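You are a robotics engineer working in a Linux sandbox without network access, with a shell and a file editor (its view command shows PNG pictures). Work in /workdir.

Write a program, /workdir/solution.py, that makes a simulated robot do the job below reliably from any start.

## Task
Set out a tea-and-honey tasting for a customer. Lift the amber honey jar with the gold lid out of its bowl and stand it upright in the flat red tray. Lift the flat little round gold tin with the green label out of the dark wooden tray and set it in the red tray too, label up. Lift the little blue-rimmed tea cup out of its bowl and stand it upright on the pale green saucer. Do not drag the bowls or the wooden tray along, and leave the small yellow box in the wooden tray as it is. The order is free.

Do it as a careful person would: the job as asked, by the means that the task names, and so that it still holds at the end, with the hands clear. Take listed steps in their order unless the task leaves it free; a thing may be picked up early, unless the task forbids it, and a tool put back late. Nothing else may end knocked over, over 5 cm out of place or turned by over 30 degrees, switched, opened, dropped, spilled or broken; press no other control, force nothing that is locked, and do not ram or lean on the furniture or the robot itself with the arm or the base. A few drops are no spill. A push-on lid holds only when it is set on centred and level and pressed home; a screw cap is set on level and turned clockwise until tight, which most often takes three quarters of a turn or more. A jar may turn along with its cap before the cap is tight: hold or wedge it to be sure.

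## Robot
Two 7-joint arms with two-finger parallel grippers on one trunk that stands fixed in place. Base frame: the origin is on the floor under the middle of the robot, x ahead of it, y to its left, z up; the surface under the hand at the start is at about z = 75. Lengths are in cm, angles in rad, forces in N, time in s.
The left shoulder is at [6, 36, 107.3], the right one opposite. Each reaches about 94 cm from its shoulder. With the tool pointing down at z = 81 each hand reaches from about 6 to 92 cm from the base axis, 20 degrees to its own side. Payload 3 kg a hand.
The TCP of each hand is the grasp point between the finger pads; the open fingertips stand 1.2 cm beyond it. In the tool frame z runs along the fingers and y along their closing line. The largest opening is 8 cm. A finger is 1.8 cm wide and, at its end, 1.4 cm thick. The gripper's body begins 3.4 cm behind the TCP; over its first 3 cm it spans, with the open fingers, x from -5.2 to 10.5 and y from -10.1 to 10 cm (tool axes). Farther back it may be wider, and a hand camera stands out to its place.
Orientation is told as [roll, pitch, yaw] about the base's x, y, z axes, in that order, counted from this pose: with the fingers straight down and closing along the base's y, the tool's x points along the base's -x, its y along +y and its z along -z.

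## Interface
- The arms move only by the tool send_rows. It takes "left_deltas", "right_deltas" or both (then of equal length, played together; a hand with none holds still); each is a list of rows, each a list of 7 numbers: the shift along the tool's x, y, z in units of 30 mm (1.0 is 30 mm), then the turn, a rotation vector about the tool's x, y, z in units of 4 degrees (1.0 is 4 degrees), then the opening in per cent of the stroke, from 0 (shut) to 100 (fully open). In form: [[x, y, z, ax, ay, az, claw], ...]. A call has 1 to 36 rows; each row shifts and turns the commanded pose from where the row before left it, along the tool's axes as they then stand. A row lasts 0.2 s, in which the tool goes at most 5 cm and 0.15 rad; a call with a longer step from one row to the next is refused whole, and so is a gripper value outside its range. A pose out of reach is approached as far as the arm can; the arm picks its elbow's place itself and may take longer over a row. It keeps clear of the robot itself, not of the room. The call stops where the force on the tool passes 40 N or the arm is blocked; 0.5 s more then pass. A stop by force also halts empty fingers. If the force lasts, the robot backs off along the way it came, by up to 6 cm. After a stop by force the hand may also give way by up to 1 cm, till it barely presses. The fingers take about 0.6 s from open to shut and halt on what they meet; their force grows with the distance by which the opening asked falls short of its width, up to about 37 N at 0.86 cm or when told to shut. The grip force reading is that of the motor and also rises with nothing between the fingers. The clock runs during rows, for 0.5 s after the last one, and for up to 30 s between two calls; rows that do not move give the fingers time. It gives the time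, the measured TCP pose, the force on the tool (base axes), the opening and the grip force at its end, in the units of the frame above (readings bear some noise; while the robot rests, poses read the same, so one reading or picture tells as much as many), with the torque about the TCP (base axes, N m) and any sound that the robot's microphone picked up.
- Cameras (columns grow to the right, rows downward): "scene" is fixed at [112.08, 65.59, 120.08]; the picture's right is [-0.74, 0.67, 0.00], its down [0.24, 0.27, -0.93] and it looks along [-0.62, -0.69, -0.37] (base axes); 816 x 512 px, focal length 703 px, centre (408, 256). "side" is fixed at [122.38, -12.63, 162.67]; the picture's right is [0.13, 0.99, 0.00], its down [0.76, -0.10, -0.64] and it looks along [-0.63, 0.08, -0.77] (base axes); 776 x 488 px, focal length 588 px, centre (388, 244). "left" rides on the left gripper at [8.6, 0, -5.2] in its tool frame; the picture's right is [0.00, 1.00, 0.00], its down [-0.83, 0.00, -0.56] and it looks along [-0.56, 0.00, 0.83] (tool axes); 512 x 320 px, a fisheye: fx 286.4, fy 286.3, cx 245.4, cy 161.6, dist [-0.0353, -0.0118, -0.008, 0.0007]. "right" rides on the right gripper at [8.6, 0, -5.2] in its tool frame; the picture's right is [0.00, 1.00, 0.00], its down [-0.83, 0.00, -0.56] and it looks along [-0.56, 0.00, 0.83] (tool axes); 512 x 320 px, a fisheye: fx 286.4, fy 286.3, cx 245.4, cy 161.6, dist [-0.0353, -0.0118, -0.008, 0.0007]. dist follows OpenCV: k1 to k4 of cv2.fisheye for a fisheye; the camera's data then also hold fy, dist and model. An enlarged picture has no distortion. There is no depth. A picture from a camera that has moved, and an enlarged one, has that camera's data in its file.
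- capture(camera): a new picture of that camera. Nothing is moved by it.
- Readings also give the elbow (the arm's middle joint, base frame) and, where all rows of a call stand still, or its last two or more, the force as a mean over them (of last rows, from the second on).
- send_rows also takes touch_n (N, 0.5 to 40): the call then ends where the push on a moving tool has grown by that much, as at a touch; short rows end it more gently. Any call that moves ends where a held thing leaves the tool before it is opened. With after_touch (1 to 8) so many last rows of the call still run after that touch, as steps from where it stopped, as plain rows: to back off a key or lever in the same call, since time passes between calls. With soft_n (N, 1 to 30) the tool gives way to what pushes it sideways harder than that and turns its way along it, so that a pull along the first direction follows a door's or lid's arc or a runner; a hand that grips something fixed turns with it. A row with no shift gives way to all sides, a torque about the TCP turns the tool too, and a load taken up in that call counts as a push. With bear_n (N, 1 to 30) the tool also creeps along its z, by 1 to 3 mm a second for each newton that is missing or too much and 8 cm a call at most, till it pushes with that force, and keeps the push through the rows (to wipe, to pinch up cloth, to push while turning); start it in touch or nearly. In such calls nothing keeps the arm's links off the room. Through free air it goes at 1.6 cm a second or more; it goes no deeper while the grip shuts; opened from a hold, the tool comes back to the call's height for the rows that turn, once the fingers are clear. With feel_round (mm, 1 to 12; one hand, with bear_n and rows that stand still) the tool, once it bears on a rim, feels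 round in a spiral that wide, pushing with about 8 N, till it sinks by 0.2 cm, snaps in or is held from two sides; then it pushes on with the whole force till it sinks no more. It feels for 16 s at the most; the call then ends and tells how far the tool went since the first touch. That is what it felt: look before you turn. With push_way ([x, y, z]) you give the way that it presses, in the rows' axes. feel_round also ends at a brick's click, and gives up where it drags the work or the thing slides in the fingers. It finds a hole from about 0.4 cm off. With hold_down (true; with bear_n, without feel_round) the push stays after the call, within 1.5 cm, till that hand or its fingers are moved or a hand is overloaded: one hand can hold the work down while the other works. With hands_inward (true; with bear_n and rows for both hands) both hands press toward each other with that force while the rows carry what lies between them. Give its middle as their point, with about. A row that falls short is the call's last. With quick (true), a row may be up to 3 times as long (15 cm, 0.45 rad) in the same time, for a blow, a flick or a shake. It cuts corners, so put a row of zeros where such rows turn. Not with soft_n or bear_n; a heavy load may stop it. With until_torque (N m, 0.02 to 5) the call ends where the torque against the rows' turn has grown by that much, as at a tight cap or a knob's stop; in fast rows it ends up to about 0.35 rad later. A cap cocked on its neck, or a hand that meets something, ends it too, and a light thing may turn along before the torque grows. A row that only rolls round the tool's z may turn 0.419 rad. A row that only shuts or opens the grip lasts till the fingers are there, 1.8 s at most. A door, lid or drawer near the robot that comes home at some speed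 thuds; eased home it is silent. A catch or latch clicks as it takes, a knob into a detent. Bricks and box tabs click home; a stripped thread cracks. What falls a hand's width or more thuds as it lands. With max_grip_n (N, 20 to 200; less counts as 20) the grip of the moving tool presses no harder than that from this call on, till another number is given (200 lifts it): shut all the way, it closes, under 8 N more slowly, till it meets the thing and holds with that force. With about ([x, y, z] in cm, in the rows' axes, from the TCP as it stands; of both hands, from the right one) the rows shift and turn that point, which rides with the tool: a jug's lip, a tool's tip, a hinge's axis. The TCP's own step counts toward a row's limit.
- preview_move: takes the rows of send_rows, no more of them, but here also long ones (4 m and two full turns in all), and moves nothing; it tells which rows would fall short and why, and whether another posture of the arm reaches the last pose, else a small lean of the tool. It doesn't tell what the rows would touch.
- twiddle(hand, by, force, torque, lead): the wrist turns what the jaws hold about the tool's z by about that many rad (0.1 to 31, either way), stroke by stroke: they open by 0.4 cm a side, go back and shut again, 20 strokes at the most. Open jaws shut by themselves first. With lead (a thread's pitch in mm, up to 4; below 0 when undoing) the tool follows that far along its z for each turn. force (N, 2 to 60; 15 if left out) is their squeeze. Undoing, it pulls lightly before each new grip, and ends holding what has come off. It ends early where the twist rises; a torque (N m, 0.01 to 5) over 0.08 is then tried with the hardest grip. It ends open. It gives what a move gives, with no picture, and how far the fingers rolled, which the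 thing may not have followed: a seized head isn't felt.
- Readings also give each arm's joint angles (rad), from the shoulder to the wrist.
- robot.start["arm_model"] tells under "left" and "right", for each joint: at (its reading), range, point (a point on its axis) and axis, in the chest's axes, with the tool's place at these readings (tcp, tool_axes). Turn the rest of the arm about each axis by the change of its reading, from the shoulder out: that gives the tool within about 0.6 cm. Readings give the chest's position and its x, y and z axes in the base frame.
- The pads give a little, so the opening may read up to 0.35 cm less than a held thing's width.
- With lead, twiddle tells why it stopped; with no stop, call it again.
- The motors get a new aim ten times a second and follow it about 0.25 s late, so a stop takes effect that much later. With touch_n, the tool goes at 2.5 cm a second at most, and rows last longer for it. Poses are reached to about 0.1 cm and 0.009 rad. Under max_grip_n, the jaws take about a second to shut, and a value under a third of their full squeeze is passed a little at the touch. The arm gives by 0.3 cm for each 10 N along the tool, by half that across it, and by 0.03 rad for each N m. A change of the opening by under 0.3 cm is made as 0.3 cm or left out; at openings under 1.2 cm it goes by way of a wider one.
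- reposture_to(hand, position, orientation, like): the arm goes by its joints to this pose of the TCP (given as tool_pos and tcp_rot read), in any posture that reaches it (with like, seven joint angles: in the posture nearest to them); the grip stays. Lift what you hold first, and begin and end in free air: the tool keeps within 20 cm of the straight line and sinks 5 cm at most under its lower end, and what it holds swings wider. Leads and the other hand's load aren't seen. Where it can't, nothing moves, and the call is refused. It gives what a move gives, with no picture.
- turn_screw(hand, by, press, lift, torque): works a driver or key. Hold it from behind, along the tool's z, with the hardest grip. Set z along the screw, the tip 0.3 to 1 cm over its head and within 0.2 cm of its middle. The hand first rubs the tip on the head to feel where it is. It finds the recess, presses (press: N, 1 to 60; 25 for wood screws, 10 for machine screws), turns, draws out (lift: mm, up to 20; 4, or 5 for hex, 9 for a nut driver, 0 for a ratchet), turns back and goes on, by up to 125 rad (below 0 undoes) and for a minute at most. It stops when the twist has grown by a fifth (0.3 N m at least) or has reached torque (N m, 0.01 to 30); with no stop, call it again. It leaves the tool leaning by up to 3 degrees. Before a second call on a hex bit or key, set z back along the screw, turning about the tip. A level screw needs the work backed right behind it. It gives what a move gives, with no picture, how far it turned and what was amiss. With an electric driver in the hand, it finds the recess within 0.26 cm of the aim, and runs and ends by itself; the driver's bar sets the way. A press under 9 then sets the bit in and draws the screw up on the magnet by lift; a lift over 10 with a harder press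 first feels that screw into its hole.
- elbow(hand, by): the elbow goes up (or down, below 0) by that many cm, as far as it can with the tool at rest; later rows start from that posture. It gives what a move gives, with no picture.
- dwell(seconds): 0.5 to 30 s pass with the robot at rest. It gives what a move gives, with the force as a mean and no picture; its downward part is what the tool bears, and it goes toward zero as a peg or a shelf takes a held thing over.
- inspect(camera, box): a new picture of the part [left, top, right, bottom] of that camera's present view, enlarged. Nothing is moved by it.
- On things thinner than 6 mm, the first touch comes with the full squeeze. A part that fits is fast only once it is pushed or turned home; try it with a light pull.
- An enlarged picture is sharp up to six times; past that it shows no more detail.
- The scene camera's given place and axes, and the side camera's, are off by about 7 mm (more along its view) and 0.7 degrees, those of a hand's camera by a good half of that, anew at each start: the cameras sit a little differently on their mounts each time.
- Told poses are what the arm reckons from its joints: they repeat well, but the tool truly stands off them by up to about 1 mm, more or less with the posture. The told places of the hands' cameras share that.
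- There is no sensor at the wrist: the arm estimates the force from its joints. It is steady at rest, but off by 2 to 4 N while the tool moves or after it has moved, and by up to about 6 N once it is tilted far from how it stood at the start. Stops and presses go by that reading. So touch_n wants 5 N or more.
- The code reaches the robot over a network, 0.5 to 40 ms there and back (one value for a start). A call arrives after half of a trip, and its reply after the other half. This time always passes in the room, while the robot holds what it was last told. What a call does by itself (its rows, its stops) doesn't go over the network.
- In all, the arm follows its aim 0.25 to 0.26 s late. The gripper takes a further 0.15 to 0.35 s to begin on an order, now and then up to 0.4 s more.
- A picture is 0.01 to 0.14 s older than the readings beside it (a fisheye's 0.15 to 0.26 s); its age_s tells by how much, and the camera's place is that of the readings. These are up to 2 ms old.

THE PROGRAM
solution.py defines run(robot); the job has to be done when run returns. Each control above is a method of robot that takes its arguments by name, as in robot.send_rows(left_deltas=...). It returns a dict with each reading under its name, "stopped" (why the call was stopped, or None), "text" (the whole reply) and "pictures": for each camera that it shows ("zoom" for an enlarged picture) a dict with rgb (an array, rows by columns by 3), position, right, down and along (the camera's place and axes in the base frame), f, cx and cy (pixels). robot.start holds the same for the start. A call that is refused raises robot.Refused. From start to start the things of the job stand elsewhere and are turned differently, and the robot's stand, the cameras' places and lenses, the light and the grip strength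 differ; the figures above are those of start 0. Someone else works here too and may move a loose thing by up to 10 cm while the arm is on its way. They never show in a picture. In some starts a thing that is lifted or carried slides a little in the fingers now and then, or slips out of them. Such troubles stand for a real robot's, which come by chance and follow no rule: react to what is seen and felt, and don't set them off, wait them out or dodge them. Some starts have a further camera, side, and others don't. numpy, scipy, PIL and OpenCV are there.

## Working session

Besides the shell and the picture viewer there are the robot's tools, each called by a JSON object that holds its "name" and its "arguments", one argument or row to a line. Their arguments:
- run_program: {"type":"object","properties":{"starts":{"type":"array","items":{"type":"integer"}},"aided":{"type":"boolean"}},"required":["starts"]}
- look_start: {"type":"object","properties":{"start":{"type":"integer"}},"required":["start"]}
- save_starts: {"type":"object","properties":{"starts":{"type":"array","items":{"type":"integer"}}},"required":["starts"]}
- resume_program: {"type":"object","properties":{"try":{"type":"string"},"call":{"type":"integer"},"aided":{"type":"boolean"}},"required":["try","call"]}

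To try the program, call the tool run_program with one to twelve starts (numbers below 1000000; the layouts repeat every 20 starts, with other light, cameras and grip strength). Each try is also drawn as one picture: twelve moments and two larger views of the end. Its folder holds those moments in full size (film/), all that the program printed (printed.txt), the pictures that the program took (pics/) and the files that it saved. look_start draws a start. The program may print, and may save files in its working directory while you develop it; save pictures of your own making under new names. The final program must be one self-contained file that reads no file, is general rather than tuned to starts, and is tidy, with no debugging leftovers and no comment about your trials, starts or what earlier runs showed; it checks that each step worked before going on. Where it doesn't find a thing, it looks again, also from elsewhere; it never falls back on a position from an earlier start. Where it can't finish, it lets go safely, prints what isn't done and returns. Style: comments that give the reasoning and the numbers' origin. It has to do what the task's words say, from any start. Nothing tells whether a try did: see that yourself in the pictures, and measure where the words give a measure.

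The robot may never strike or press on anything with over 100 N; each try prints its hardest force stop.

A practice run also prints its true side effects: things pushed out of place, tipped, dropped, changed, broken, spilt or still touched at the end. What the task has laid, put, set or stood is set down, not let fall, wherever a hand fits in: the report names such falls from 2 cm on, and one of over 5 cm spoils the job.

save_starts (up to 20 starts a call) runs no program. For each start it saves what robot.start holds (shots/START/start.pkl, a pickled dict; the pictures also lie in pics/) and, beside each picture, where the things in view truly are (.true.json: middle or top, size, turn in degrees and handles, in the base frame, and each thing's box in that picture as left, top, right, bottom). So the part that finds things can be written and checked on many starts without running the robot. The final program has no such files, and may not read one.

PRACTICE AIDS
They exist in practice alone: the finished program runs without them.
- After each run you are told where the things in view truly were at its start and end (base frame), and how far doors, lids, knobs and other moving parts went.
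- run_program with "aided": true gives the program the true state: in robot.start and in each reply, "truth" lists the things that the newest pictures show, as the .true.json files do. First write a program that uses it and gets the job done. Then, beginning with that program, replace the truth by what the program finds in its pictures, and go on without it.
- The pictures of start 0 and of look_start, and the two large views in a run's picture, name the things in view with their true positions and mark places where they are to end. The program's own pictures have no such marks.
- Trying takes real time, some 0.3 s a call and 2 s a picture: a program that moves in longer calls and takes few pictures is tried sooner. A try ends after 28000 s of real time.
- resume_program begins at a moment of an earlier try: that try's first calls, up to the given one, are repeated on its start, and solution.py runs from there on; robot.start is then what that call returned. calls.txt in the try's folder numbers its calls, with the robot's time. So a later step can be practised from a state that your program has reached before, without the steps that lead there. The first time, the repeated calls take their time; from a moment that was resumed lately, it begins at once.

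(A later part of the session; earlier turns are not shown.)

{"name": "run_program", "arguments": {
  "starts": [3,8],
  "aided": true
}}

```text
start 3: the program ran to its end; ended at 1339 s after 938 calls; force stops 0; side effects: farm puck tipped; farm honey tipped; tin tray was pushed out of place; bowl black was pushed out of place; void tray was pushed out of place; picture: runs/011_start3/film.png
truly, at the start (base frame, cm): honey jar middle [79.0, 39.3, 81.6], turned -90.0 degrees; void card tray bed top [79.0, 0.0, 75.4], turned -90.0 degrees; sample tea tin middle [75.0, 22.3, 76.9], turned -90.0 degrees; tea cup middle [76.0, -20.7, 77.8], turned -90.0 degrees; saucer middle [87.9, -37.4, 75.6], turned -3.0 degrees; tea sample box middle [82.3, 22.3, 77.6], turned -90.0 degrees; tea bowl middle [76.0, -20.7, 77.9], turned -90.0 degrees; void card tray middle [79.0, 0.0, 75.6], turned -90.0 degrees
truly, at the end (base frame, cm): honey jar middle [80.7, 8.0, 81.0], turned -108.0 degrees; void card tray bed top [82.2, -9.3, 75.4], turned -92.0 degrees; sample tea tin middle [70.2, 11.3, 77.6], turned -56.0 degrees; tea cup middle [76.0, -23.2, 77.8], turned -95.0 degrees; saucer middle [87.9, -37.4, 75.6], turned -3.0 degrees; tea sample box middle [85.0, 14.5, 77.6], turned -53.0 degrees; tea bowl middle [72.9, 20.6, 77.9], turned -81.0 degrees; tea bowl middle [76.0, -23.2, 78.0], turned -95.0 degrees; tin tray middle [82.1, 12.0, 76.5], turned -53.0 degrees
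truly, parts that move: open gift box front flap turns from 0 (shut) to 170 (open) degrees: 100 at the start, 100 to 100 on the way, 100 at the end; air conditioner remote minus key slides from 0 (shut) to 2 (open) mm: -0 at the start, -0 to -0 on the way, -0 at the end; tea scale tare key slides from 0 (shut) to 2 (open) mm: -0 at the start, -0 to -0 on the way, -0 at the end; open gift box rear flap turns from 0 (shut) to 170 (open) degrees: 100 at the start, 100 to 100 on the way, 100 at the end; air conditioner remote plus key slides from 0 (shut) to 2 (open) mm: -0 at the start, -0 to -0 on the way, -0 at the end; air conditioner remote power key slides from 0 (shut) to 2 (open) mm: -0 at the start, -0 to -0 on the way, -0 at the end; date coder power dial turns from 0 (shut) to 70 (open) degrees: 0 at the start, 0 to 0 on the way, 0 at the end
Looking again, as the tea tin is not in the fingers.
Leaving the tea tin, as the tea tin was not found.
Looking again, as there is no place for the honey jar within reach.
Leaving the honey jar, as the honey jar was not found.
Looking again, as no grip fits the tea cup.
Looking again, as no grip fits the tea cup.
Looking again, as no grip fits the tea cup.
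Looking again, as no grip fits the tea cup.
Looking again, as no grip fits the tea cup.
Looking again, as no grip fits the tea cup.
Looking again, as no grip fits the tea cup.
Looking again, as no grip fits the tea cup.
Looking again, as no grip fits the tea cup.
Looking again, as no grip fits the tea cup.
Leaving the tea tin, as the tea tin was not found.
Leaving the honey jar, as the honey jar was not found.
Looking again, as no grip fits the tea cup.
Looking again, as no grip fits the tea cup.
Looking again, as no grip fits the tea cup.
Looking again, as no grip fits the tea cup.
Looking again, as no grip fits the tea cup.
Looking again, as no grip fits the tea cup.
Looking again, as no grip fits the tea cup.
Looking again, as no grip fits the tea cup.
Looking again, as no grip fits the tea cup.
Looking again, as no grip fits the tea cup.
Leaving the tea tin, as the tea tin was not found.
Leaving the honey jar, as the honey jar was not found.
Looking again, as no grip fits the tea cup.
Looking again, as no grip fits the tea cup.
Looking again, as no grip fits the tea cup.
Looking again, as no grip fits the tea cup.
Looking again, as no grip fits the tea cup.
Looking again, as no grip fits the tea cup.
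Looking again, as no grip fits the tea cup.
Looking again, as no grip fits the tea cup.
Looking again, as no grip fits the tea cup.
Looking again, as no grip fits the tea cup.
Not done: the tea tin does not stand on the red tray.
Not done: the honey jar does not stand on the red tray.
Not done: the tea cup does not stand on the saucer.

start 8: the program ran to its end; ended at 973 s after 656 calls; force stops 2, the hardest at 44 N; side effects: farm honey tipped; tin tray was pushed out of place; picture: runs/011_start8/film.png
truly, at the start (base frame, cm): honey jar middle [74.0, 29.4, 81.6], turned -90.0 degrees; void card tray bed top [74.0, -10.0, 75.4], turned -90.0 degrees; sample tea tin middle [70.0, 12.3, 76.9], turned -90.0 degrees; tea cup middle [71.0, -30.6, 77.8], turned -90.0 degrees; saucer middle [73.5, -52.7, 75.6], turned 99.0 degrees; tea sample box middle [77.3, 12.3, 77.6], turned -90.0 degrees; tea bowl middle [71.0, -30.6, 77.9], turned -90.0 degrees; tin tray middle [74.0, 12.3, 76.5], turned -90.0 degrees; tea bowl middle [74.0, 29.4, 77.9], turned -90.0 degrees; open gift box front flap middle [96.2, 7.0, 91.2], turned to 100.0 degrees (shut 0.0, open 170.0); void card tray middle [74.0, -10.0, 75.6], turned -90.0 degrees; tea box sleeve middle [92.0, 30.0, 75.1], turned -92.0 degrees; tea carton middle [93.0, -16.0, 77.5], turned -97.0 degrees
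truly, at the end (base frame, cm): honey jar middle [80.4, 20.2, 78.6], turned 173.0 degrees; void card tray bed top [73.5, -12.7, 75.4], turned -92.0 degrees; sample tea tin middle [70.8, 3.3, 76.9], turned -100.0 degrees; tea cup middle [73.5, -52.5, 78.3], turned -108.0 degrees; saucer middle [73.5, -52.7, 75.6], turned 99.0 degrees; tea sample box middle [77.9, 6.3, 77.6], turned -94.0 degrees; tea bowl middle [71.0, -30.5, 77.9], turned -93.0 degrees; tea bowl middle [74.0, 29.3, 77.9], turned -90.0 degrees; void card tray middle [73.5, -12.7, 75.6], turned -92.0 degrees; tin tray middle [74.0, 4.8, 76.5], turned -92.0 degrees; tea box sleeve middle [92.0, 30.0, 75.1], turned -92.0 degrees
truly, parts that move: open gift box front flap turns from 0 (shut) to 170 (open) degrees: 100 at the start, 100 to 100 on the way, 100 at the end; open gift box rear flap turns from 0 (shut) to 170 (open) degrees: 100 at the start, 100 to 100 on the way, 100 at the end; air conditioner remote minus key slides from 0 (shut) to 2 (open) mm: -0 at the start, -0 to -0 on the way, -0 at the end; air conditioner remote plus key slides from 0 (shut) to 2 (open) mm: -0 at the start, -0 to -0 on the way, -0 at the end; air conditioner remote power key slides from 0 (shut) to 2 (open) mm: -0 at the start, -0 to -0 on the way, -0 at the end; tea scale tare key slides from 0 (shut) to 2 (open) mm: -0 at the start, -0 to -0 on the way, -0 at the end
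8 -19.6  96.3].
Looking again, as the right hand did not get to [71.7  7.2 90.9].
Going on, though the right hand did not get to [-10.8 -19.6  96.3].
Looking again, as the right hand did not get to [71.7  7.2 90.9].
Going on, though the right hand did not get to [-10.8 -19.6  96.3].
Looking again, as the right hand did not get to [71.7  7.2 90.9].
Going on, though the right hand did not get to [-10.8 -19.6  96.3].
Looking again, as the right hand did not get to [71.7  7.2 90.9].
Going on, though the right hand did not get to [-10.8 -19.6  96.3].
Looking again, as the right hand did not get to [71.7  7.2 90.9].
Going on, though the right hand did not get to [-10.8 -19.6  96.3].
Looking again, as the right hand did not get to [71.7  7.2 90.9].
Going on, though the right hand did not get to [-10.8 -19.6  96.3].
Looking again, as the right hand did not get to [71.7  7.2 90.9].
Going on, though the right hand did not get to [-10.8 -19.6  96.3].
Looking again, as the right hand did not get to [71.7  7.2 90.9].
Going on, though the right hand did not get to [-10.8 -19.6  96.3].
Looking again, as the right hand did not get to [ 75.4   9.9 100.1].
Going on, though the right hand did not get to [-10.8 -19.6  96.3].
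Looking again, as the right hand did not get to [ 75.4   9.9 100.1].
Going on, though the right hand did not get to [-10.8 -19.6  96.3].
Looking again, as the right hand did not get to [ 75.4   9.9 100.1].
Going on, though the right hand did not get to [-10.8 -19.6  96.3].
Looking again, as the right hand did not get to [ 75.4   9.9 100.1].
Going on, though the right hand did not get to [-10.8 -19.6  96.3].
Looking again, as the right hand did not get to [ 75.4   9.9 100.1].
Going on, though the right hand did not get to [-10.8 -19.6  96.3].
Looking again, as the right hand did not get to [ 75.4   9.9 100.1].
Going on, though the right hand did not get to [-10.8 -19.6  96.3].
Looking again, as the right hand did not get to [ 75.4   9.9 100.1].
Going on, though the right hand did not get to [-10.8 -19.6  96.3].
Looking again, as the right hand did not get to [ 75.4   9.9 100.1].
Going on, though the right hand did not get to [-10.8 -19.6  96.3].
Looking again, as the right hand did not get to [ 75.4   9.9 100.1].
Going on, though the right hand did not get to [-10.8 -19.6  96.3].
Looking again, as the right hand did not get to [ 75.4   9.9 100.1].
Not done: the tea tin does not stand on the red tray.
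Not done: the honey jar does not stand on the red tray.
```

```bash
cd /workdir && ls dev runs && cat mk.sh dev/mk.sh 2>/dev/null
```

```text
dev:
cal.py
col.py
common.py
dbg.py
e1.py
e2.py
e3.py
e4.py
e5.py
h.py
lg.sh
lib0.py
lib1.py
m_left.png
m_right.png
m_scene.png
m_side.png
mk.sh
mos.py
pads.py
s1_head.py
s2_vision.py
s3_arm.py
s4_plan.py
s5_job.py
sq.py
t1.py
t2.py
t3.py
t4.py
v1.png
v2.png
v3.png
x_drop.py

runs:
002_start0
003_start0
004_start0
004_start1
004_start2
004_start3
004_start4
004_start5
005_start1
005_start10
005_start11
005_start12
005_start13
005_start14
005_start15
005_start4
005_start6
005_start7
005_start8
005_start9
006_start4
007_start1
007_start12
007_start16
007_start18
007_start19
007_start3
007_start7
007_start9
008_start18
009_start0
009_start1
009_start12
009_start2
009_start3
009_start4
009_start5
009_start7
010_start0
011_start3
011_start8
#!/bin/bash
# mk.sh [extra files]: build solution.py with the debug wrapper; mk.sh final: without
cd /workdir/dev; if [ "$1" = final ]; then cat s[0-9]_*.py > ../solution.py; else cat s[0-9]_*.py dbg.py "$@" > ../solution.py; fi; python -m py_compile ../solution.py; wc -l ../solution.py
```

```bash
cd /workdir/dev && cat s1_head.py s2_vision.py
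```

```text
"""Set out a tea-and-honey tasting: jar and tin into the red tray, cup onto the saucer.

Everything is found with the hand cameras, which are first calibrated on their own finger pads.
Each thing then goes through the same loop: look, plan a grip that suits both the pick and the
set-down, look again from just above, grip, carry low, set down by touch, and look whether it
stands where it should. Whatever goes amiss on the way (a thing moved, a slip) only sends the
loop back to looking. Lengths are in cm, angles in rad, forces in N, places in the base frame.
"""
from dataclasses import dataclass, replace
from typing import Callable

import cv2
import numpy as np
from scipy.ndimage import gaussian_filter1d
from scipy.optimize import least_squares
from scipy.spatial.transform import Rotation

DEG = np.pi / 180
UP = np.array([0.0, 0.0, 1.0])
COUNTER = 75.0  # height of the counter, from the robot's description


def unit(vector):
    return vector / (np.linalg.norm(vector, axis=-1, keepdims=True) + 1e-12)


def level(angle):
    """Horizontal unit vector(s) at this angle from the x axis."""
    return np.stack([np.cos(angle), np.sin(angle), np.zeros_like(angle)], -1)


def tipped(axis):
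    """The shortest rotation that takes the vertical to this axis."""
    return Rotation.from_rotvec(unit(np.cross(UP, axis)) * np.arccos(np.clip(axis[2], -1, 1))).as_matrix()


def at_height(point, z):
    return np.array([point[0], point[1], z])


# ------------------------------------------------------------------------------------------------
# Pictures and colours
# ------------------------------------------------------------------------------------------------

# Each camera is white-balanced so that the counter gets this colour; porcelain is then neutral.
COUNTER_RGB = np.array([170.0, 150.0, 105.0])


class Picture:
    """A hand camera's picture with its corrected place. Hidden pixels are NaN."""

    def __init__(self, shot, shift=0.0, gains=(1.0, 1.0, 1.0), hiders=()):
        self.shot = shot
        self.place = np.asarray(shot["position"], float) + shift
        self.axes = np.array([shot["right"], shot["down"], shot["along"]], float)
        # One ceiling for all channels keeps glare white; the +4 calms the ratios in the dark.
        rgb = np.minimum(shot["rgb"] * np.asarray(gains), 255 * min(gains)).astype(np.float32)
        self.rgb = cv2.GaussianBlur(rgb, (0, 0), 1.0) + 4
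        self.hide(hiders)

    def hide(self, hiders):
        """Mask the outline of each set of points."""
        hidden = np.zeros(self.rgb.shape[:2], np.uint8)
        for points in hiders:
            corners = np.clip(self.project(points), -3000, 3000).astype(np.int32)
            cv2.fillConvexPoly(hidden, cv2.convexHull(corners), 1)
        self.rgb[hidden > 0] = np.nan
        self.light = self.rgb.mean(2) / np.float32(COUNTER_RGB.mean())  # 1 on the counter
        self.red = np.log(self.rgb[..., 0] / self.rgb[..., 1])          # +0.12 on the counter
        self.blue = np.log(self.rgb[..., 2] / self.rgb[..., 1])         # -0.35 on the counter

    def project(self, points):
        shot = self.shot
        ray = (points - self.place) @ self.axes.T
        if shot.get("model") == "fisheye":
            angle = np.arctan2(np.hypot(ray[..., 0], ray[..., 1]), ray[..., 2])
            square = np.minimum(angle, 1.2) ** 2  # the lens polynomial folds back outside the picture
            radius = angle * (1 + square * np.polyval(np.asarray(shot["dist"])[::-1], square))
            flat = unit(ray[..., :2]) * radius[..., None]
        else:
            flat = ray[..., :2] / np.maximum(ray[..., 2:], 1e-2)
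        return flat * [shot["f"], shot.get("fy", shot["f"])] + [shot["cx"], shot["cy"]]

    def sample(self, image, points):
        """The image's values where a 2-D array of points appears; NaN where it is not seen."""
        pixels = self.project(points).astype(np.float32)
        return cv2.remap(image.astype(np.float32), pixels, None, cv2.INTER_LINEAR,
                         borderValue=(np.nan,) * 4)


def over(value, limit, softness=0.08):
    """A soft threshold, from 0 below the limit to 1 above it."""
    return np.clip((value - limit) / softness + 0.5, 0, 1)


# Each limit lies about midway between a material's measured (red, blue) and its neighbours'.
def label_green(p):  # (-0.52, -0.15)
    return over(-p.red, 0.3, 0.15)


def rim_blue(p):  # (-0.23, +0.32), much paler in a blurred picture
    return over(p.blue - p.red, 0.2, 0.2) * over(p.blue, 0.03)


def saucer_green(p):  # (-0.15, -0.08)
    return over(-p.red, 0.07, 0.05) * over(p.red, -0.32) * over(-p.blue, -0.06) * over(p.blue, -0.26)


def tray_red(p):  # (+0.67, 0)
    return over(p.red, 0.38) * over(p.blue, -0.25)


def bare_counter(p):  # (+0.12, -0.35)
    return (over(-p.blue, 0.2) * over(p.blue, -0.6) * over(p.red, 0.0, 0.05) * over(-p.red, -0.3)
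            * over(p.light, 0.55, 0.15))


def dark_wood(p):  # half as light as the counter, and greyer where the lamps gleam on it
    return (over(-p.light, -0.8, 0.15) * over(p.rgb[..., 2] - p.rgb[..., 0], -42, 12)
            * over(p.red, -0.1))


def box_yellow(p):  # (+0.05, -0.8), or washed out by glare
    return np.maximum(over(-p.blue, 0.55), over(p.light, 1.4, 0.2)) * over(p.light, 0.7, 0.2)


def lid_gold(p):  # (+0.04, -0.5); glare may wash out a part of it
    return (np.maximum(over(-p.blue, 0.36, 0.2), 0.6 * over(p.light, 1.4, 0.2)) * over(p.light, 0.22)
            * over(-abs(p.red), -0.25))


def porcelain(p):  # (0, 0)
    return over(-abs(p.red), -0.12) * over(p.blue, -0.17) * over(p.light, 0.5, 0.2)


# ------------------------------------------------------------------------------------------------
# The things
# ------------------------------------------------------------------------------------------------

@dataclass(frozen=True, eq=False)
class Kind:
    """Size and looks of one sort of thing, measured on the things themselves."""
    name: str
    half: tuple            # (radius,) if round, else half of the length and of the width
    height: float
    colour: Callable
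    wall: float = 0.0      # a vessel's wall thickness ...
    floor: float = 0.0     # ... and the height of its floor
    circle: float = 0.0    # radius of the circle on top by which a round thing is located
    band: tuple = ()       # radii between which its colour shows
    edge: Callable = None  # an image that falls off, or for a thin rim peaks, at that circle

    @property
    def radius(self):
        return float(np.linalg.norm(self.half))


TIN = Kind("tea tin", (2.6,), 3.0, label_green, circle=2.07, band=(1.3, 1.9),
           edge=lambda p: -2 * p.red)
JAR = Kind("honey jar", (3.6,), 9.5, lid_gold, circle=3.07, band=(0.0, 2.8),
           edge=lambda p: 1.5 * p.light)
CUP = Kind("tea cup", (3.3,), 4.3, rim_blue, circle=3.11, band=(3.0, 3.25),
           edge=lambda p: p.blue - p.red)
BOWL = Kind("bowl", (5.6,), 5.9, porcelain, wall=1.3, floor=0.7, circle=5.4, band=(4.2, 5.1))
SAUCER = Kind("saucer", (5.0,), 1.2, saucer_green, floor=1.2)
RED_TRAY = Kind("red tray", (6.0, 11.0), 1.2, tray_red, wall=0.6, floor=0.4)
WOOD_TRAY = Kind("wooden tray", (8.0, 6.5), 3.0, dark_wood, wall=0.6, floor=0.4)
BOX = Kind("yellow box", (3.75, 3.0), 4.5, box_yellow)

BOWL_OF = {JAR: replace(BOWL, name="jar's bowl"), CUP: replace(BOWL, name="cup's bowl")}
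# The flat tin goes first: once the tall jar is in the tray, it is in the way of the wide hand.
GOAL_OF = {TIN: RED_TRAY, JAR: RED_TRAY, CUP: SAUCER}


@dataclass(eq=False)
class Thing:
    kind: Kind
    top: np.ndarray          # the middle of its top
    axis: np.ndarray = None  # from its foot to its top
    yaw: float = 0.0

    def __post_init__(self):
        self.axis = UP if self.axis is None else self.axis

    @property
    def foot(self):
        return self.top - self.kind.height * self.axis

    @property
    def lean(self):
        return np.arccos(np.clip(self.axis[2], -1, 1))

    def hull(self, margin=0.0):
        """Points on the top and bottom edges of a round thing."""
        ring = (self.kind.radius + margin) * level(np.arange(0, 360, 15) * DEG) @ tipped(self.axis).T
        return np.concatenate([self.top + ring, self.foot + ring])

    def local(self, points):
        """Points in the thing's own axes, counted from the middle of its top."""
        return (points - self.top) @ tipped(self.axis) @ Rotation.from_euler("z", self.yaw).as_matrix()

    def outside(self, points):
        """How far the points lie outside its outline; negative inside."""
        flat, half = self.local(points)[..., :2], self.kind.half
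        if len(half) == 1:
            return np.linalg.norm(flat, axis=-1) - half[0]
        beyond = abs(flat) - half
        return np.linalg.norm(np.maximum(beyond, 0), axis=-1) + np.minimum(beyond.max(-1), 0)

    def gap(self, points):
        """How far the points keep from it. All below it counts as solid, as hands come from above."""
        kind, side, above = self.kind, self.outside(points), self.local(points)[..., 2]
        gap = np.maximum(side, above)
        if kind.wall:
            gap = np.maximum(gap, np.minimum(-side - kind.wall, above + kind.height - kind.floor))
        return gap


# ------------------------------------------------------------------------------------------------
# Finding things in pictures
# ------------------------------------------------------------------------------------------------

def grid(centre, span, cell, axes=np.eye(3)):
    """A square of points about the centre: rows along the first axis, columns along the second."""
    steps = np.arange(-round(span / cell), round(span / cell) + 1) * cell
    return centre + steps[:, None, None] * axes[:, 0] + steps[None, :, None] * axes[:, 1]


def correlate(values, kernel):
    return cv2.filter2D(np.nan_to_num(values).astype(np.float32), -1, kernel.astype(np.float32),
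                        borderType=cv2.BORDER_CONSTANT)


def find_patch(picture, kind, near, span, least=0.5, before=None):
    """Locate a thing of one plain colour, whose top is at the height of `near`.

    Its outline is laid so as to cover as much of its colour, and as little of the ground around
    it, as can be. What is hidden or glaring counts for neither, so a part of it (the share
    `least`) is enough; what that part leaves open is kept as it was `before`.
    """
    ground = dark_wood if kind is BOX else bare_counter
    images = np.dstack([kind.colour(picture), ground(picture)])
    # Its sides show in a slanting view; the mean of the top's and the foot's plan allows for them.
    depths = (0.0,) if kind in (BOX, SAUCER) else (0.0, kind.height)
    found = Thing(kind, near)
    for cell, reach, turns in ((0.4, span, np.arange(-90, 90, 6)), (0.12, 0.7, np.arange(-4, 5))):
        points = grid(found.top, reach + kind.radius, cell)
        plan = np.mean([picture.sample(images, points - depth * UP) for depth in depths], 0)
        penalty = 1e3 * (abs(points - found.top).max(-1) > reach)
        if before:
            penalty = penalty + 0.5 * np.linalg.norm(points - before.top, axis=-1)
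        options = []
        for yaw in found.yaw + turns * DEG if len(kind.half) == 2 else [0.0]:
            shape = over(-Thing(kind, 0 * UP, yaw=yaw).outside(grid(0 * UP, kind.radius, cell)), 0, cell)
            score = correlate(plan[..., 0] - 0.7 * plan[..., 1], shape) * cell ** 2 - penalty
            options.append((score.max(), points.reshape(-1, 3)[score.argmax()], yaw))
        _, top, yaw = max(options, key=lambda option: option[0])
        found = Thing(kind, top, yaw=yaw)
    own, other = np.nan_to_num(plan[found.outside(points) < 0]).mean(0)
    return found if own >= least and other < 0.5 * own else None


def guess_circles(picture, kind, near, span, axis=UP, count=1):
    """Likely places of a round thing's top in the plane through `near`, as (score, thing).

    The score is the share of its circle along which an edge runs, times the share of its band
    that has the right colour.
    """
    cell = 0.16
    points = grid(near, span + kind.circle, cell, tipped(axis))
    plan = picture.sample(np.dstack([np.log(picture.light), picture.red, picture.blue,
                                     kind.colour(picture)]), points)
    slope = np.gradient(cv2.GaussianBlur(plan[..., :3], (0, 0), 0.7), axis=(0, 1))
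    # Squared as complex numbers, rising and falling edges add up instead of cancelling.
    edges = np.nan_to_num((slope[0] + 1j * slope[1]) ** 2).sum(-1)
    edges /= abs(edges) + 0.03 ** 2
    offsets = grid(0 * UP, kind.circle + 0.5, cell) @ [1, 1j, 0]
    ring = np.exp(-0.5 * ((abs(offsets) - kind.circle) / 0.16) ** 2)
    ring = ring / ring.sum() * np.exp(2j * np.angle(offsets))
    band = (abs(offsets) >= kind.band[0]) & (abs(offsets) <= kind.band[1])
    score = ((correlate(edges.real, ring.real) + correlate(edges.imag, ring.imag))
             * correlate(plan[..., 3], band / band.sum()))
    guesses = []
    for _ in range(count):
        top = points.reshape(-1, 3)[score.argmax()]
        guesses.append((float(score.max()), Thing(kind, top, axis)))
        score[np.linalg.norm(points - top, axis=-1) < kind.radius] = -1
    return guesses


def trace_edge(picture, image, points, outward, tangent, reach, ridge=False):
    """Seek an edge within `reach` of each point of an outline.

    Returns a function that tells how far such points lie off the edge (cm), and each edge's
    strength: the fall of the image there, or the ridge's height; NaN where it is hidden.
    """
    cell = 0.02
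    steps = np.arange(-reach - 0.2, reach + 0.21, cell)
    profile = picture.sample(image, points[:, None] + outward[:, None] * steps[:, None])
    if ridge:
        response = (gaussian_filter1d(profile, 3, mode="nearest")
                    - gaussian_filter1d(profile, 12, mode="nearest", truncate=1.5))
    else:
        response = -5 * gaussian_filter1d(profile, 2, order=1, mode="nearest")
    hidden = np.isnan(response[:, len(steps) // 2])
    response = np.nan_to_num(response) * (abs(steps) <= reach)
    # The innermost clear peak is the thing's own: stronger ones may lie in the background.
    peaks = (response >= np.roll(response, -1, 1)) & (response >= 0.4 * response.max(1, keepdims=True))
    best = response.argmax(1) if ridge else peaks.argmax(1)
    strength = np.where(hidden, np.nan, response[np.arange(len(points)), best])
    seen = picture.project(points + outward * steps[best, None])
    across = unit(picture.project(points + 0.01 * tangent) - picture.project(points))[:, ::-1] * [1, -1]
    across *= np.linalg.norm(points - picture.place, axis=1, keepdims=True) / picture.shot["f"]
    return lambda moved: ((picture.project(moved) - seen) * across).sum(1), strength


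def fit_circle(pictures, guess, may_lean=False):
    """Fit a round thing's top circle to the edges in the pictures; its size gives the distance.

    Returns the thing and the share of the visible circle that lies on a clear edge.
    """
    kind, spokes = guess.kind, level(np.arange(0, 360, 6) * DEG)

    def placed(values):
        turn = tipped(guess.axis) @ Rotation.from_rotvec([*values[3:] * may_lean, 0]).as_matrix()
        return guess.top + values[:3] + kind.circle * spokes @ turn.T, spokes @ turn.T, turn[:, 2]

    def misses(values):
        points = placed(values)[0]
        return np.concatenate([off(points)[clear] for off, clear in traces])

    values = np.zeros(5)
    for reach in (0.5, 0.25, 0.15):
        points, outward, axis = placed(values)
        traces, visible = [], 0
        for picture in pictures:
            off, strength = trace_edge(picture, kind.edge(picture), points, outward,
                                       np.cross(axis, outward), reach, ridge=kind is CUP)
            if kind is JAR:  # on the side that faces the camera, gold goes on down the lid's skirt
                strength[(unit(picture.place - points) * outward).sum(1) > 0.1] = np.nan
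            traces.append((off, strength > 0.06))
            visible += np.isfinite(strength).sum()
        values = least_squares(lambda v: np.r_[misses(v), 0.01 * v], values,
                               loss="cauchy", f_scale=reach / 4).x
    share = (abs(misses(values)) < 0.06).sum() / max(visible, len(spokes) / 2)
    return Thing(kind, guess.top + values[:3], placed(values)[2]), share


def measure(pictures, guess, span, axes):
    """The round thing within `span` of the guess, with about one of these axes; else None."""
    kind = guess.kind
    guesses = [found for picture in pictures for axis in axes for depth in (-1.3, 0, 1.3)
               for found in guess_circles(picture, kind, guess.top + depth * unit(guess.top - picture.place),
                                          span, axis)]
    guesses.sort(key=lambda found: -found[0])
    best, best_share = None, 0.7  # a true fit has over 0.9 of its circle on an edge, a false one 0.3
    for score, start in guesses[:2 + len(axes) // 3]:
        if score < 0.1:
            break
        thing, share = fit_circle(pictures, start, may_lean=True)
        if thing.lean < 4 * DEG:  # within the fit's own error
            thing = fit_circle(pictures, replace(thing, axis=UP))[0]
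        if share > best_share and -1.5 < thing.hull()[:, 2].min() - COUNTER < 5.5:
            best, best_share = thing, share
    return best


def sag(picture, thing):
    """How far a held tin or jar hangs below where it is thought to be, or None.

    Going down its side that faces the camera, the colour of its top ends at a known depth.
    """
    toward = thing.local(picture.place)
    spokes = level(np.arctan2(toward[1], toward[0]) + np.linspace(-0.4, 0.4, 15)) @ tipped(thing.axis).T
    depths = np.arange(-0.8, 4.0, 0.05)
    points = thing.top + thing.kind.circle * spokes - depths[:, None, None] * thing.axis
    colour = np.nan_to_num(picture.sample(thing.kind.colour(picture), points), nan=1.0)
    ended = np.quantile(colour, 0.8 if thing.kind is TIN else 0.5, axis=1) < 0.5  # the label bears print
    skirt = 0.45 if thing.kind is JAR else 0.0
    return depths[ended.argmax()] - skirt if ended.any() and not ended[0] else None


def camera_error(picture, tcp, turn):
    """How far the camera sits off its told place (tool axes), from a picture of the shut pads.

    Their side is a dark rectangle between light fingers: at x = 0.9, 1.654 wide, up to z = 1.04.
    Its place in the picture gives the error across the view, its width the error along it.
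    """
    x, half, end, cell = 0.9, 0.827, 1.04, 0.04
    points = grid(tcp + turn @ [x, 0, end], 2.8, cell, turn[:, 1:])
    y, z, _ = grid(0 * UP, 1.3, cell).transpose(2, 0, 1)
    pads = (abs(y) < half) & (z < 0)
    around = (abs(y) < 1.2) & (z < 0.3) & ~pads
    plan = picture.sample(np.log(picture.light), points)
    score = correlate(plan, around / around.sum() - pads / pads.sum())
    shift = points.reshape(-1, 3)[score.argmax()] - points.mean((0, 1))

    outline = [([x, side * half, z], [0, side, 0]) for side in (-1, 1) for z in np.linspace(-0.25, 0.85, 12)]
    outline += [([x, y, end], [0, 0, 1]) for y in np.linspace(-0.65, 0.65, 12)]
    points, outward = np.array(outline).transpose(1, 0, 2) @ turn.T
    for reach in (0.2, 0.1):
        off, strength = trace_edge(picture, -np.sqrt(picture.light), tcp + points + shift, outward,
                                   np.cross(turn[:, 0], outward), reach)
        fit = least_squares(lambda s: off(tcp + points + s), shift, loss="cauchy", f_scale=0.03)
        shift = fit.x
    good = (abs(fit.fun) < 0.03) & (strength > 0.1)
    return -shift @ turn if good.mean() > 0.85 and np.linalg.norm(shift) < 2 else None
```

```bash
cd /workdir/dev && cat s3_arm.py s4_plan.py
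```

```text
# ------------------------------------------------------------------------------------------------
# The arms
# ------------------------------------------------------------------------------------------------

FULL_OPENING = 8.0
TIP = 1.2               # the fingertips stand this far beyond the TCP ...
PALM = 3.4              # ... and the gripper's body begins this far behind it
REACH = 70.8            # shoulder to wrist; the stretched arm has 71.9
TRAVEL = COUNTER + 15   # with the TCP this high, the empty hand clears the jar in its bowl
TOUCH = 6.5             # N; the force estimate wanders by up to 4 N in free motion


class Setback(Exception):
    """A step did not work out; the job looks again and starts that thing anew."""


def attitude(heading, tilt):
    """Tool axes with the camera toward `heading` and the fingers tilted that way from straight down.

    Heading away from the robot, a tilt adds reach, lifts the camera and steepens its view.
    """
    ahead = level(heading)
    x, z = ahead * np.cos(tilt) + UP * np.sin(tilt), ahead * np.sin(tilt) - UP * np.cos(tilt)
    return np.stack([x, np.cross(z, x), z], -1)


def finger_points(opening, side):
    """One finger's corners in tool axes: 1.8 wide, 1.4 thick at its end, flaring toward the body."""
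    section = [(0.0, TIP), (0.45, TIP), (0.9, TIP), (1.35, TIP), (1.35, -0.5), (2.0, -1.4), (2.65, -2.2),
               (2.65, -PALM), (0.0, -0.6)]
    return np.array([[x, side * (opening / 2 + y), z] for x in (-0.9, 0, 0.9) for y, z in section])


def hand_points(opening):
    """The hand's underside in tool axes: fingers, body, and the camera's bracket across it."""
    body = [[x, y, z] for x, z in ((-3, -5), (-2, -PALM), (2, -PALM), (3, -5)) for y in np.linspace(-10, 10, 17)]
    bracket = [[x, y, -PALM] for x in np.linspace(-5.2, 10.5, 13) for y in (-2.5, 0, 2.5)]
    return np.concatenate([finger_points(opening, -1), finger_points(opening, 1), body, bracket])


class Arm:
    def __init__(self, robot, side):
        self.robot, self.side = robot, side
        self.mirror = 1 if side == "left" else -1
        self.shoulder = np.add(robot.start["chest position"], robot.start["arm_model"][side]["point"][0])
        self.read(robot.start)
        self.opening = FULL_OPENING
        self.lens = robot.start["pictures"][side]
        first = Picture(self.lens)
        self.camera_place = (first.place - self.tcp) @ self.turn
        self.camera_axes = first.axes @ self.turn
        self.camera_error, self.gains = np.zeros(3), np.ones(3)

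    def read(self, reply):
        self.tcp = np.array(reply[f"{self.side}_tool_pos"])
        self.turn = Rotation.from_euler("xyz", reply[f"{self.side}_tcp_rot"]).as_matrix() @ np.diag([-1, 1, -1])
        self.width = reply[f"{self.side}_width"]
        self.squeeze = reply[f"{self.side}_grasp_force"]

    # -- what it can reach -------------------------------------------------------------------------

    def bearing(self, point):
        away = point - self.shoulder
        return np.arctan2(away[..., 1], away[..., 0])

    def roll(self, tcp, turn):
        """How far the wrist is rolled back from 'camera on the far side'; it has -29 to 299 degrees."""
        x = turn[:, 0] @ tipped(-turn[:, 2])
        roll = self.mirror * (np.arctan2(x[1], x[0]) - self.bearing(tcp))
        return (roll + 45 * DEG) % (360 * DEG) - 45 * DEG

    def stretch(self, tcp, turn):
        """Distance from the shoulder to the wrist, which is 20.7 behind the TCP and 8.8 off its axis."""
        to_shoulder = self.shoulder - (tcp - 20.7 * turn[..., 2])
        along = (to_shoulder * turn[..., 2]).sum(-1)
        return np.hypot(along, np.linalg.norm(np.cross(to_shoulder, turn[..., 2]), axis=-1) - 8.8)

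    def can_follow(self, poses):
        rows = self.rows(poses, step=30, swing=0.8)
        return "fall short" not in self.robot.preview_move(**{f"{self.side}_deltas": rows[:36]})["text"]

    # -- moving ------------------------------------------------------------------------------------

    def rows(self, poses, step, swing=0.12):
        """Rows through the (tcp, turn) poses; the wrist always rolls the way that is open to it."""
        rows, tcp, turn = [], self.tcp, self.turn
        for end, end_turn in poses:
            start, fingers, roll = tcp, turn[:, 2], self.roll(tcp, turn)
            rolling, tilting = self.roll(end, end_turn) - roll, end_turn[:, 2] - fingers
            heading = self.bearing(start) + self.mirror * roll
            veer = self.bearing(end) - self.bearing(start) + self.mirror * rolling
            count = int(max(np.linalg.norm(end - start) / step, (abs(veer) + np.linalg.norm(tilting)) / swing)) + 1
            for part in np.arange(1, count + 1) / count:
                to = start + part * (end - start)
                to_turn = tipped(-unit(fingers + part * tilting)) @ attitude(heading + part * veer, 0.0)
                spin = Rotation.from_matrix(turn.T @ to_turn).as_rotvec() / (4 * DEG)
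                rows.append(np.r_[(to - tcp) @ turn / 3, spin, 100 * self.opening / FULL_OPENING].tolist())
                tcp, turn = to, to_turn
        return rows

    def move(self, poses, step=4.0, touch=None, rest=0):
        """Follow the poses, `step` cm a row, then rest for some rows. False if it was stopped."""
        rows = self.rows(poses, step) + [[0.0] * 6 + [100 * self.opening / FULL_OPENING]] * rest
        guard = {"touch_n": touch} if touch else {}
        for first in range(0, len(rows), 36):
            reply = self.robot.send_rows(**{f"{self.side}_deltas": rows[first:first + 36]}, **guard)
            self.read(reply)
            if reply["stopped"]:
                return False
        return True

    def shift(self, by, **how):
        return self.move([(self.tcp + by, self.turn)], **how)

    def set_opening(self, opening):
        self.opening = opening
        # With a hair of motion in it, the row does not wait for fingers that a thing holds back.
        self.shift(0.05 * UP, rest=5)

    def travel(self, tcp, turn, opening=FULL_OPENING):
        """Take the empty hand straight up, across above everything, and straight down."""
        if np.linalg.norm((tcp - self.tcp)[:2]) > 1 or np.trace(turn.T @ self.turn) < 2.99:
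            if self.tcp[2] < TRAVEL - 0.5:
                self.move([self.raised(self.tcp, self.turn)])
            self.opening = opening
            self.move([self.raised(tcp, turn)])
        self.opening = opening
        # The rest at the end lets the arm settle: a picture is up to 0.26 s older than its pose.
        if not self.move([(tcp, turn)], step=2.5, rest=2) or np.linalg.norm(self.tcp - tcp) > 1:
            raise Setback(f"the {self.side} hand did not get to {np.round(tcp, 1)}")

    def raised(self, tcp, turn):
        """The pose lifted to travelling height, drawn in a little where the arm is too short for that."""
        return self.drawn_in(at_height(tcp, max(tcp[2], TRAVEL)), turn), turn

    def drawn_in(self, tcp, turn):
        while self.stretch(tcp, turn) > REACH + 0.5:
            tcp = tcp - 0.5 * level(self.bearing(tcp))
        return tcp

    # -- looking -----------------------------------------------------------------------------------

    def face(self, point, distance, tilt, roll=0.0, opening=FULL_OPENING):
        """Aim the camera at a point from this distance."""
        turn = attitude(self.bearing(point) + self.mirror * roll, tilt)
        tcp = point - turn @ (self.camera_place + distance * self.camera_axes[2])
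        self.travel(*self.raised(tcp, turn), opening)

    def picture(self, point=None, radius=0.0, hiders=()):
        """The whole view, or a sharper enlargement of `radius` about a point. The fingers are masked."""
        if point is None:
            shot = self.robot.capture(camera=self.side)["pictures"][self.side]
        else:
            view = Picture(self.lens)
            view.place, view.axes = self.tcp + self.turn @ self.camera_place, self.camera_axes @ self.turn.T
            size = np.array(view.light.shape[::-1])
            half = min(self.lens["f"] * np.arctan2(radius, np.linalg.norm(point - view.place)), size[1] / 2)
            middle = np.clip(view.project(point), half, size - half)
            box = [int(edge) for edge in np.r_[middle - half, middle + half]]
            shot = self.robot.inspect(camera=self.side, box=box)["pictures"]["zoom"]
        fingers = [np.concatenate([finger_points(self.width + spare, side) * [1.3, 1, 1.15] for spare in (-0.4, 0.4)])
                   for side in (-1, 1)]
        return Picture(shot, self.turn @ self.camera_error, self.gains,
                       [self.tcp + points @ self.turn.T for points in fingers] + list(hiders))

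    def calibrate(self, station):
        """Find the camera's true place; where the pads show badly against the ground, try elsewhere."""
        for offset in ([0, 0, 0], [0, -14, 0], [0, 14, 0], [-8, 0, 0], [-8, -14, 0]):
            self.face(station + offset, 38, 25 * DEG, opening=0.0)
            error = camera_error(Picture(self.picture(self.tcp, 2.4).shot), self.tcp, self.turn)
            if error is not None and self.width < 0.1:
                self.camera_error = error
                return
        print(f"The {self.side} camera could not be calibrated; going by its told place.")

    def park(self):
        self.travel(np.array([58.0, self.shoulder[1], COUNTER + 28]), attitude(self.mirror * 20 * DEG, 0.0))


# ------------------------------------------------------------------------------------------------
# Planning grips and ways
# ------------------------------------------------------------------------------------------------

# Inside its bowl there is no room for a finger beside the cup, so the fingers go into the cup
# and spread. At that depth it stops them near 2.2; told 3.0, they show whether it is still there.
CUP_ENTRY, CUP_SPREAD = 1.3, 3.0
CARRY_GAP = {TIN: 1.2, JAR: 1.8, CUP: 1.3}  # under a carried thing: room to sag, yet little to fall


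@dataclass(frozen=True)
class Grip:
    """How the hand sits on a round thing, whatever the heading."""
    tilt: float     # of the fingers from the thing's axis
    depth: float    # of the TCP below the thing's top
    opening: float  # on the way in and out
    cost: float = 0.0
    inside: bool = False

    @property
    def top(self):
        """The middle of the thing's top in tool axes."""
        # In the cup it is the fingertips, not the TCP, that have to be on its axis.
        ahead = TIP * np.sin(self.tilt) if self.inside else 0.0
        return np.array([ahead, 0, self.depth]) @ attitude(0.0, self.tilt)


def grips_for(kind):
    """The grips on a thing, the best first."""
    grips = []
    for tilt in np.array([-20, -10, 0, 5, 10, 15, 20, 25, 30, 37, 45]) * DEG:
        if kind is TIN:  # the fingertips' low corner stays 0.35 above its foot, or more where cramped
            depth = kind.height - 0.35 - TIP * np.cos(tilt) - 0.9 * np.sin(abs(tilt))
            grips += [Grip(tilt, depth - less, opening, 2 * abs(tilt - 10 * DEG) + less + 7.0 - opening)
                      for less in (0, 0.6, 1.3) for opening in (7.0, 6.3, 5.8)]
        elif kind is JAR:  # as deep as the lid's edge lets the palm come, to get past the shoulder
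            depth = (PALM - 0.35 - 3.15 * np.sin(abs(tilt))) / np.cos(tilt)
            grips.append(Grip(tilt, depth, FULL_OPENING, 4 * abs(tilt - 5 * DEG)))
        elif abs(tilt) < 31 * DEG:
            grips.append(Grip(tilt, 1.66 - TIP * np.cos(tilt), CUP_ENTRY, 3 * abs(tilt - 10 * DEG), inside=True))
    return sorted(grips, key=lambda grip: grip.cost)


def clearance(points, things):
    """The least gap between each set of points and the things or the counter."""
    gaps = points[..., 2] - COUNTER
    for thing in things:
        gaps = np.minimum(gaps, thing.gap(points))
    return gaps.min(-1)


def best_pose(arm, grip, tops, things, axis=UP, costs=(0.0,)):
    """The best hand pose with this grip on a thing whose top is at one of `tops`: (cost, tcp, turn)."""
    if not len(tops):
        return np.inf, None, None
    rolls = np.arange(-20, 281, 10) * DEG
    tops = np.reshape(tops, (-1, 1, 3))
    turns = tipped(axis) @ attitude(arm.bearing(tops) + arm.mirror * rolls, grip.tilt)
    tcps = tops - turns @ grip.top
    stretch = arm.stretch(tcps, turns)
    # Reach to spare is worth some tilt, as a goal may yet be moved away.
    cost = np.reshape(costs, (-1, 1)) + 0.5 * abs(rolls - 3 * DEG) + 0.02 * np.maximum(stretch - REACH + 10, 0) ** 2
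    usable = (stretch < REACH) & (turns[..., 2, 2] < -np.cos(55 * DEG))
    points = tcps[usable, None] + np.einsum("nij,pj->npi", turns[usable], hand_points(grip.opening))
    # Heights are known well and may be cut fine; to the sides, ample room is preferred.
    room = clearance(points + 0.5 * UP, things)
    cost[usable] += np.where(clearance(points, things) > 0.12, 3 * np.maximum(0.7 - room, 0), np.inf)
    cost[~usable] = np.inf
    best = np.unravel_index(cost.argmin(), cost.shape)
    return cost[best], tcps[best], turns[best]


def places_on(goal, kind, things):
    """Where on its goal a thing may stand, as places of its top and their costs."""
    turn = Rotation.from_euler("z", goal.yaw).as_matrix()
    spots = grid(at_height(goal.top, COUNTER + goal.kind.floor), 8, 0.75, turn).reshape(-1, 3)
    wanted = goal.top
    if goal.kind is RED_TRAY:  # side by side, the jar at the end that it comes from
        left = turn[:, 1] * np.sign(turn[1, 1] - 0.5 * turn[0, 1])
        wanted = goal.top + (5.25 if kind is JAR else -3.0) * left
    room = -goal.outside(spots) - goal.kind.wall - (0.0 if kind is CUP else 0.5)
    for other in things:
        if other.kind in GOAL_OF:
            room = np.minimum(room, other.outside(spots) - 0.7)
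    if kind is TIN and not any(other.kind is JAR and goal.outside(other.foot) < 0 for other in things):
        room = np.minimum(room, kind.radius - (spots - goal.top) @ left - 1.4)  # leaves the jar its half
    spots = spots[room > kind.radius]
    costs = (1.0 if kind is CUP else 0.5) * np.linalg.norm((spots - wanted)[:, :2], axis=1)
    return spots + kind.height * UP, costs


def free_places(near, kind, things, overviews):
    """Places for a thing's top on bare counter, with room for the fingers, and their costs."""
    cell, room = 1.5, kind.radius + 3
    spots = grid(at_height(near, COUNTER), 24, cell)
    bare = np.max([np.nan_to_num(picture.sample(bare_counter(picture), spots)) for picture in overviews], 0)
    disc = np.linalg.norm(grid(0 * UP, room, cell), axis=-1) < room
    spots = spots[correlate(bare, disc / disc.sum()) > 0.9]
    # The floor looks much like the counter, so keep no nearer to the edge than the things stand.
    spots = spots[(ground_height(spots, room, things) == COUNTER)
                  & (spots[:, 0] > min(thing.top[0] for thing in things))]
    costs = 0.3 * np.linalg.norm((spots - near)[:, :2], axis=1)
    nearest = costs.argsort()[:120]
    return spots[nearest] + kind.height * UP, costs[nearest]


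def ground_height(spots, radius, things):
    """The height of whatever stands within `radius` of each spot."""
    heights = np.full(len(spots), COUNTER)
    for thing in things:
        if thing.lean > 0:
            hull = thing.hull()
            near = np.linalg.norm((spots[:, None] - hull)[..., :2], axis=-1).min(1) < radius + 1
            top = hull[:, 2].max()
        else:
            near, top = thing.outside(spots) < radius, thing.top[2]
        heights[near] = np.maximum(heights[near], top)
    return heights


def low_way(kind, start, end, things):
    """Places for a carried thing's foot, 1.5 apart, that keep just above what lies beneath.

    The way bows to one side if that takes it past something instead of over it.
    """
    line = at_height(end - start, 0)
    parts = np.linspace(0, 1, int(np.linalg.norm(line) / 1.5) + 2)[:, None]
    aside = unit(np.cross(UP, line)) * np.minimum(1, 4 * np.minimum(parts, 1 - parts))
    ways = []
    for bow in (0, -3, 3, -5.5, 5.5):
        spots = start + parts * line + bow * aside
        heights = ground_height(spots, kind.radius + 1.0, things)
        ways.append((heights.mean() + 0.05 * abs(bow), spots, heights))
    _, spots, heights = min(ways[:1 if len(parts) < 12 else None], key=lambda way: way[0])
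    # It is up one place before an edge, and climbs and sinks by 2 a place at the most.
    apart = abs(np.arange(len(spots))[:, None] - np.arange(len(spots)))
    spots[:, 2] = (heights - 2 * np.maximum(apart - 1, 0)).max(1) + CARRY_GAP[kind]
    return spots
```

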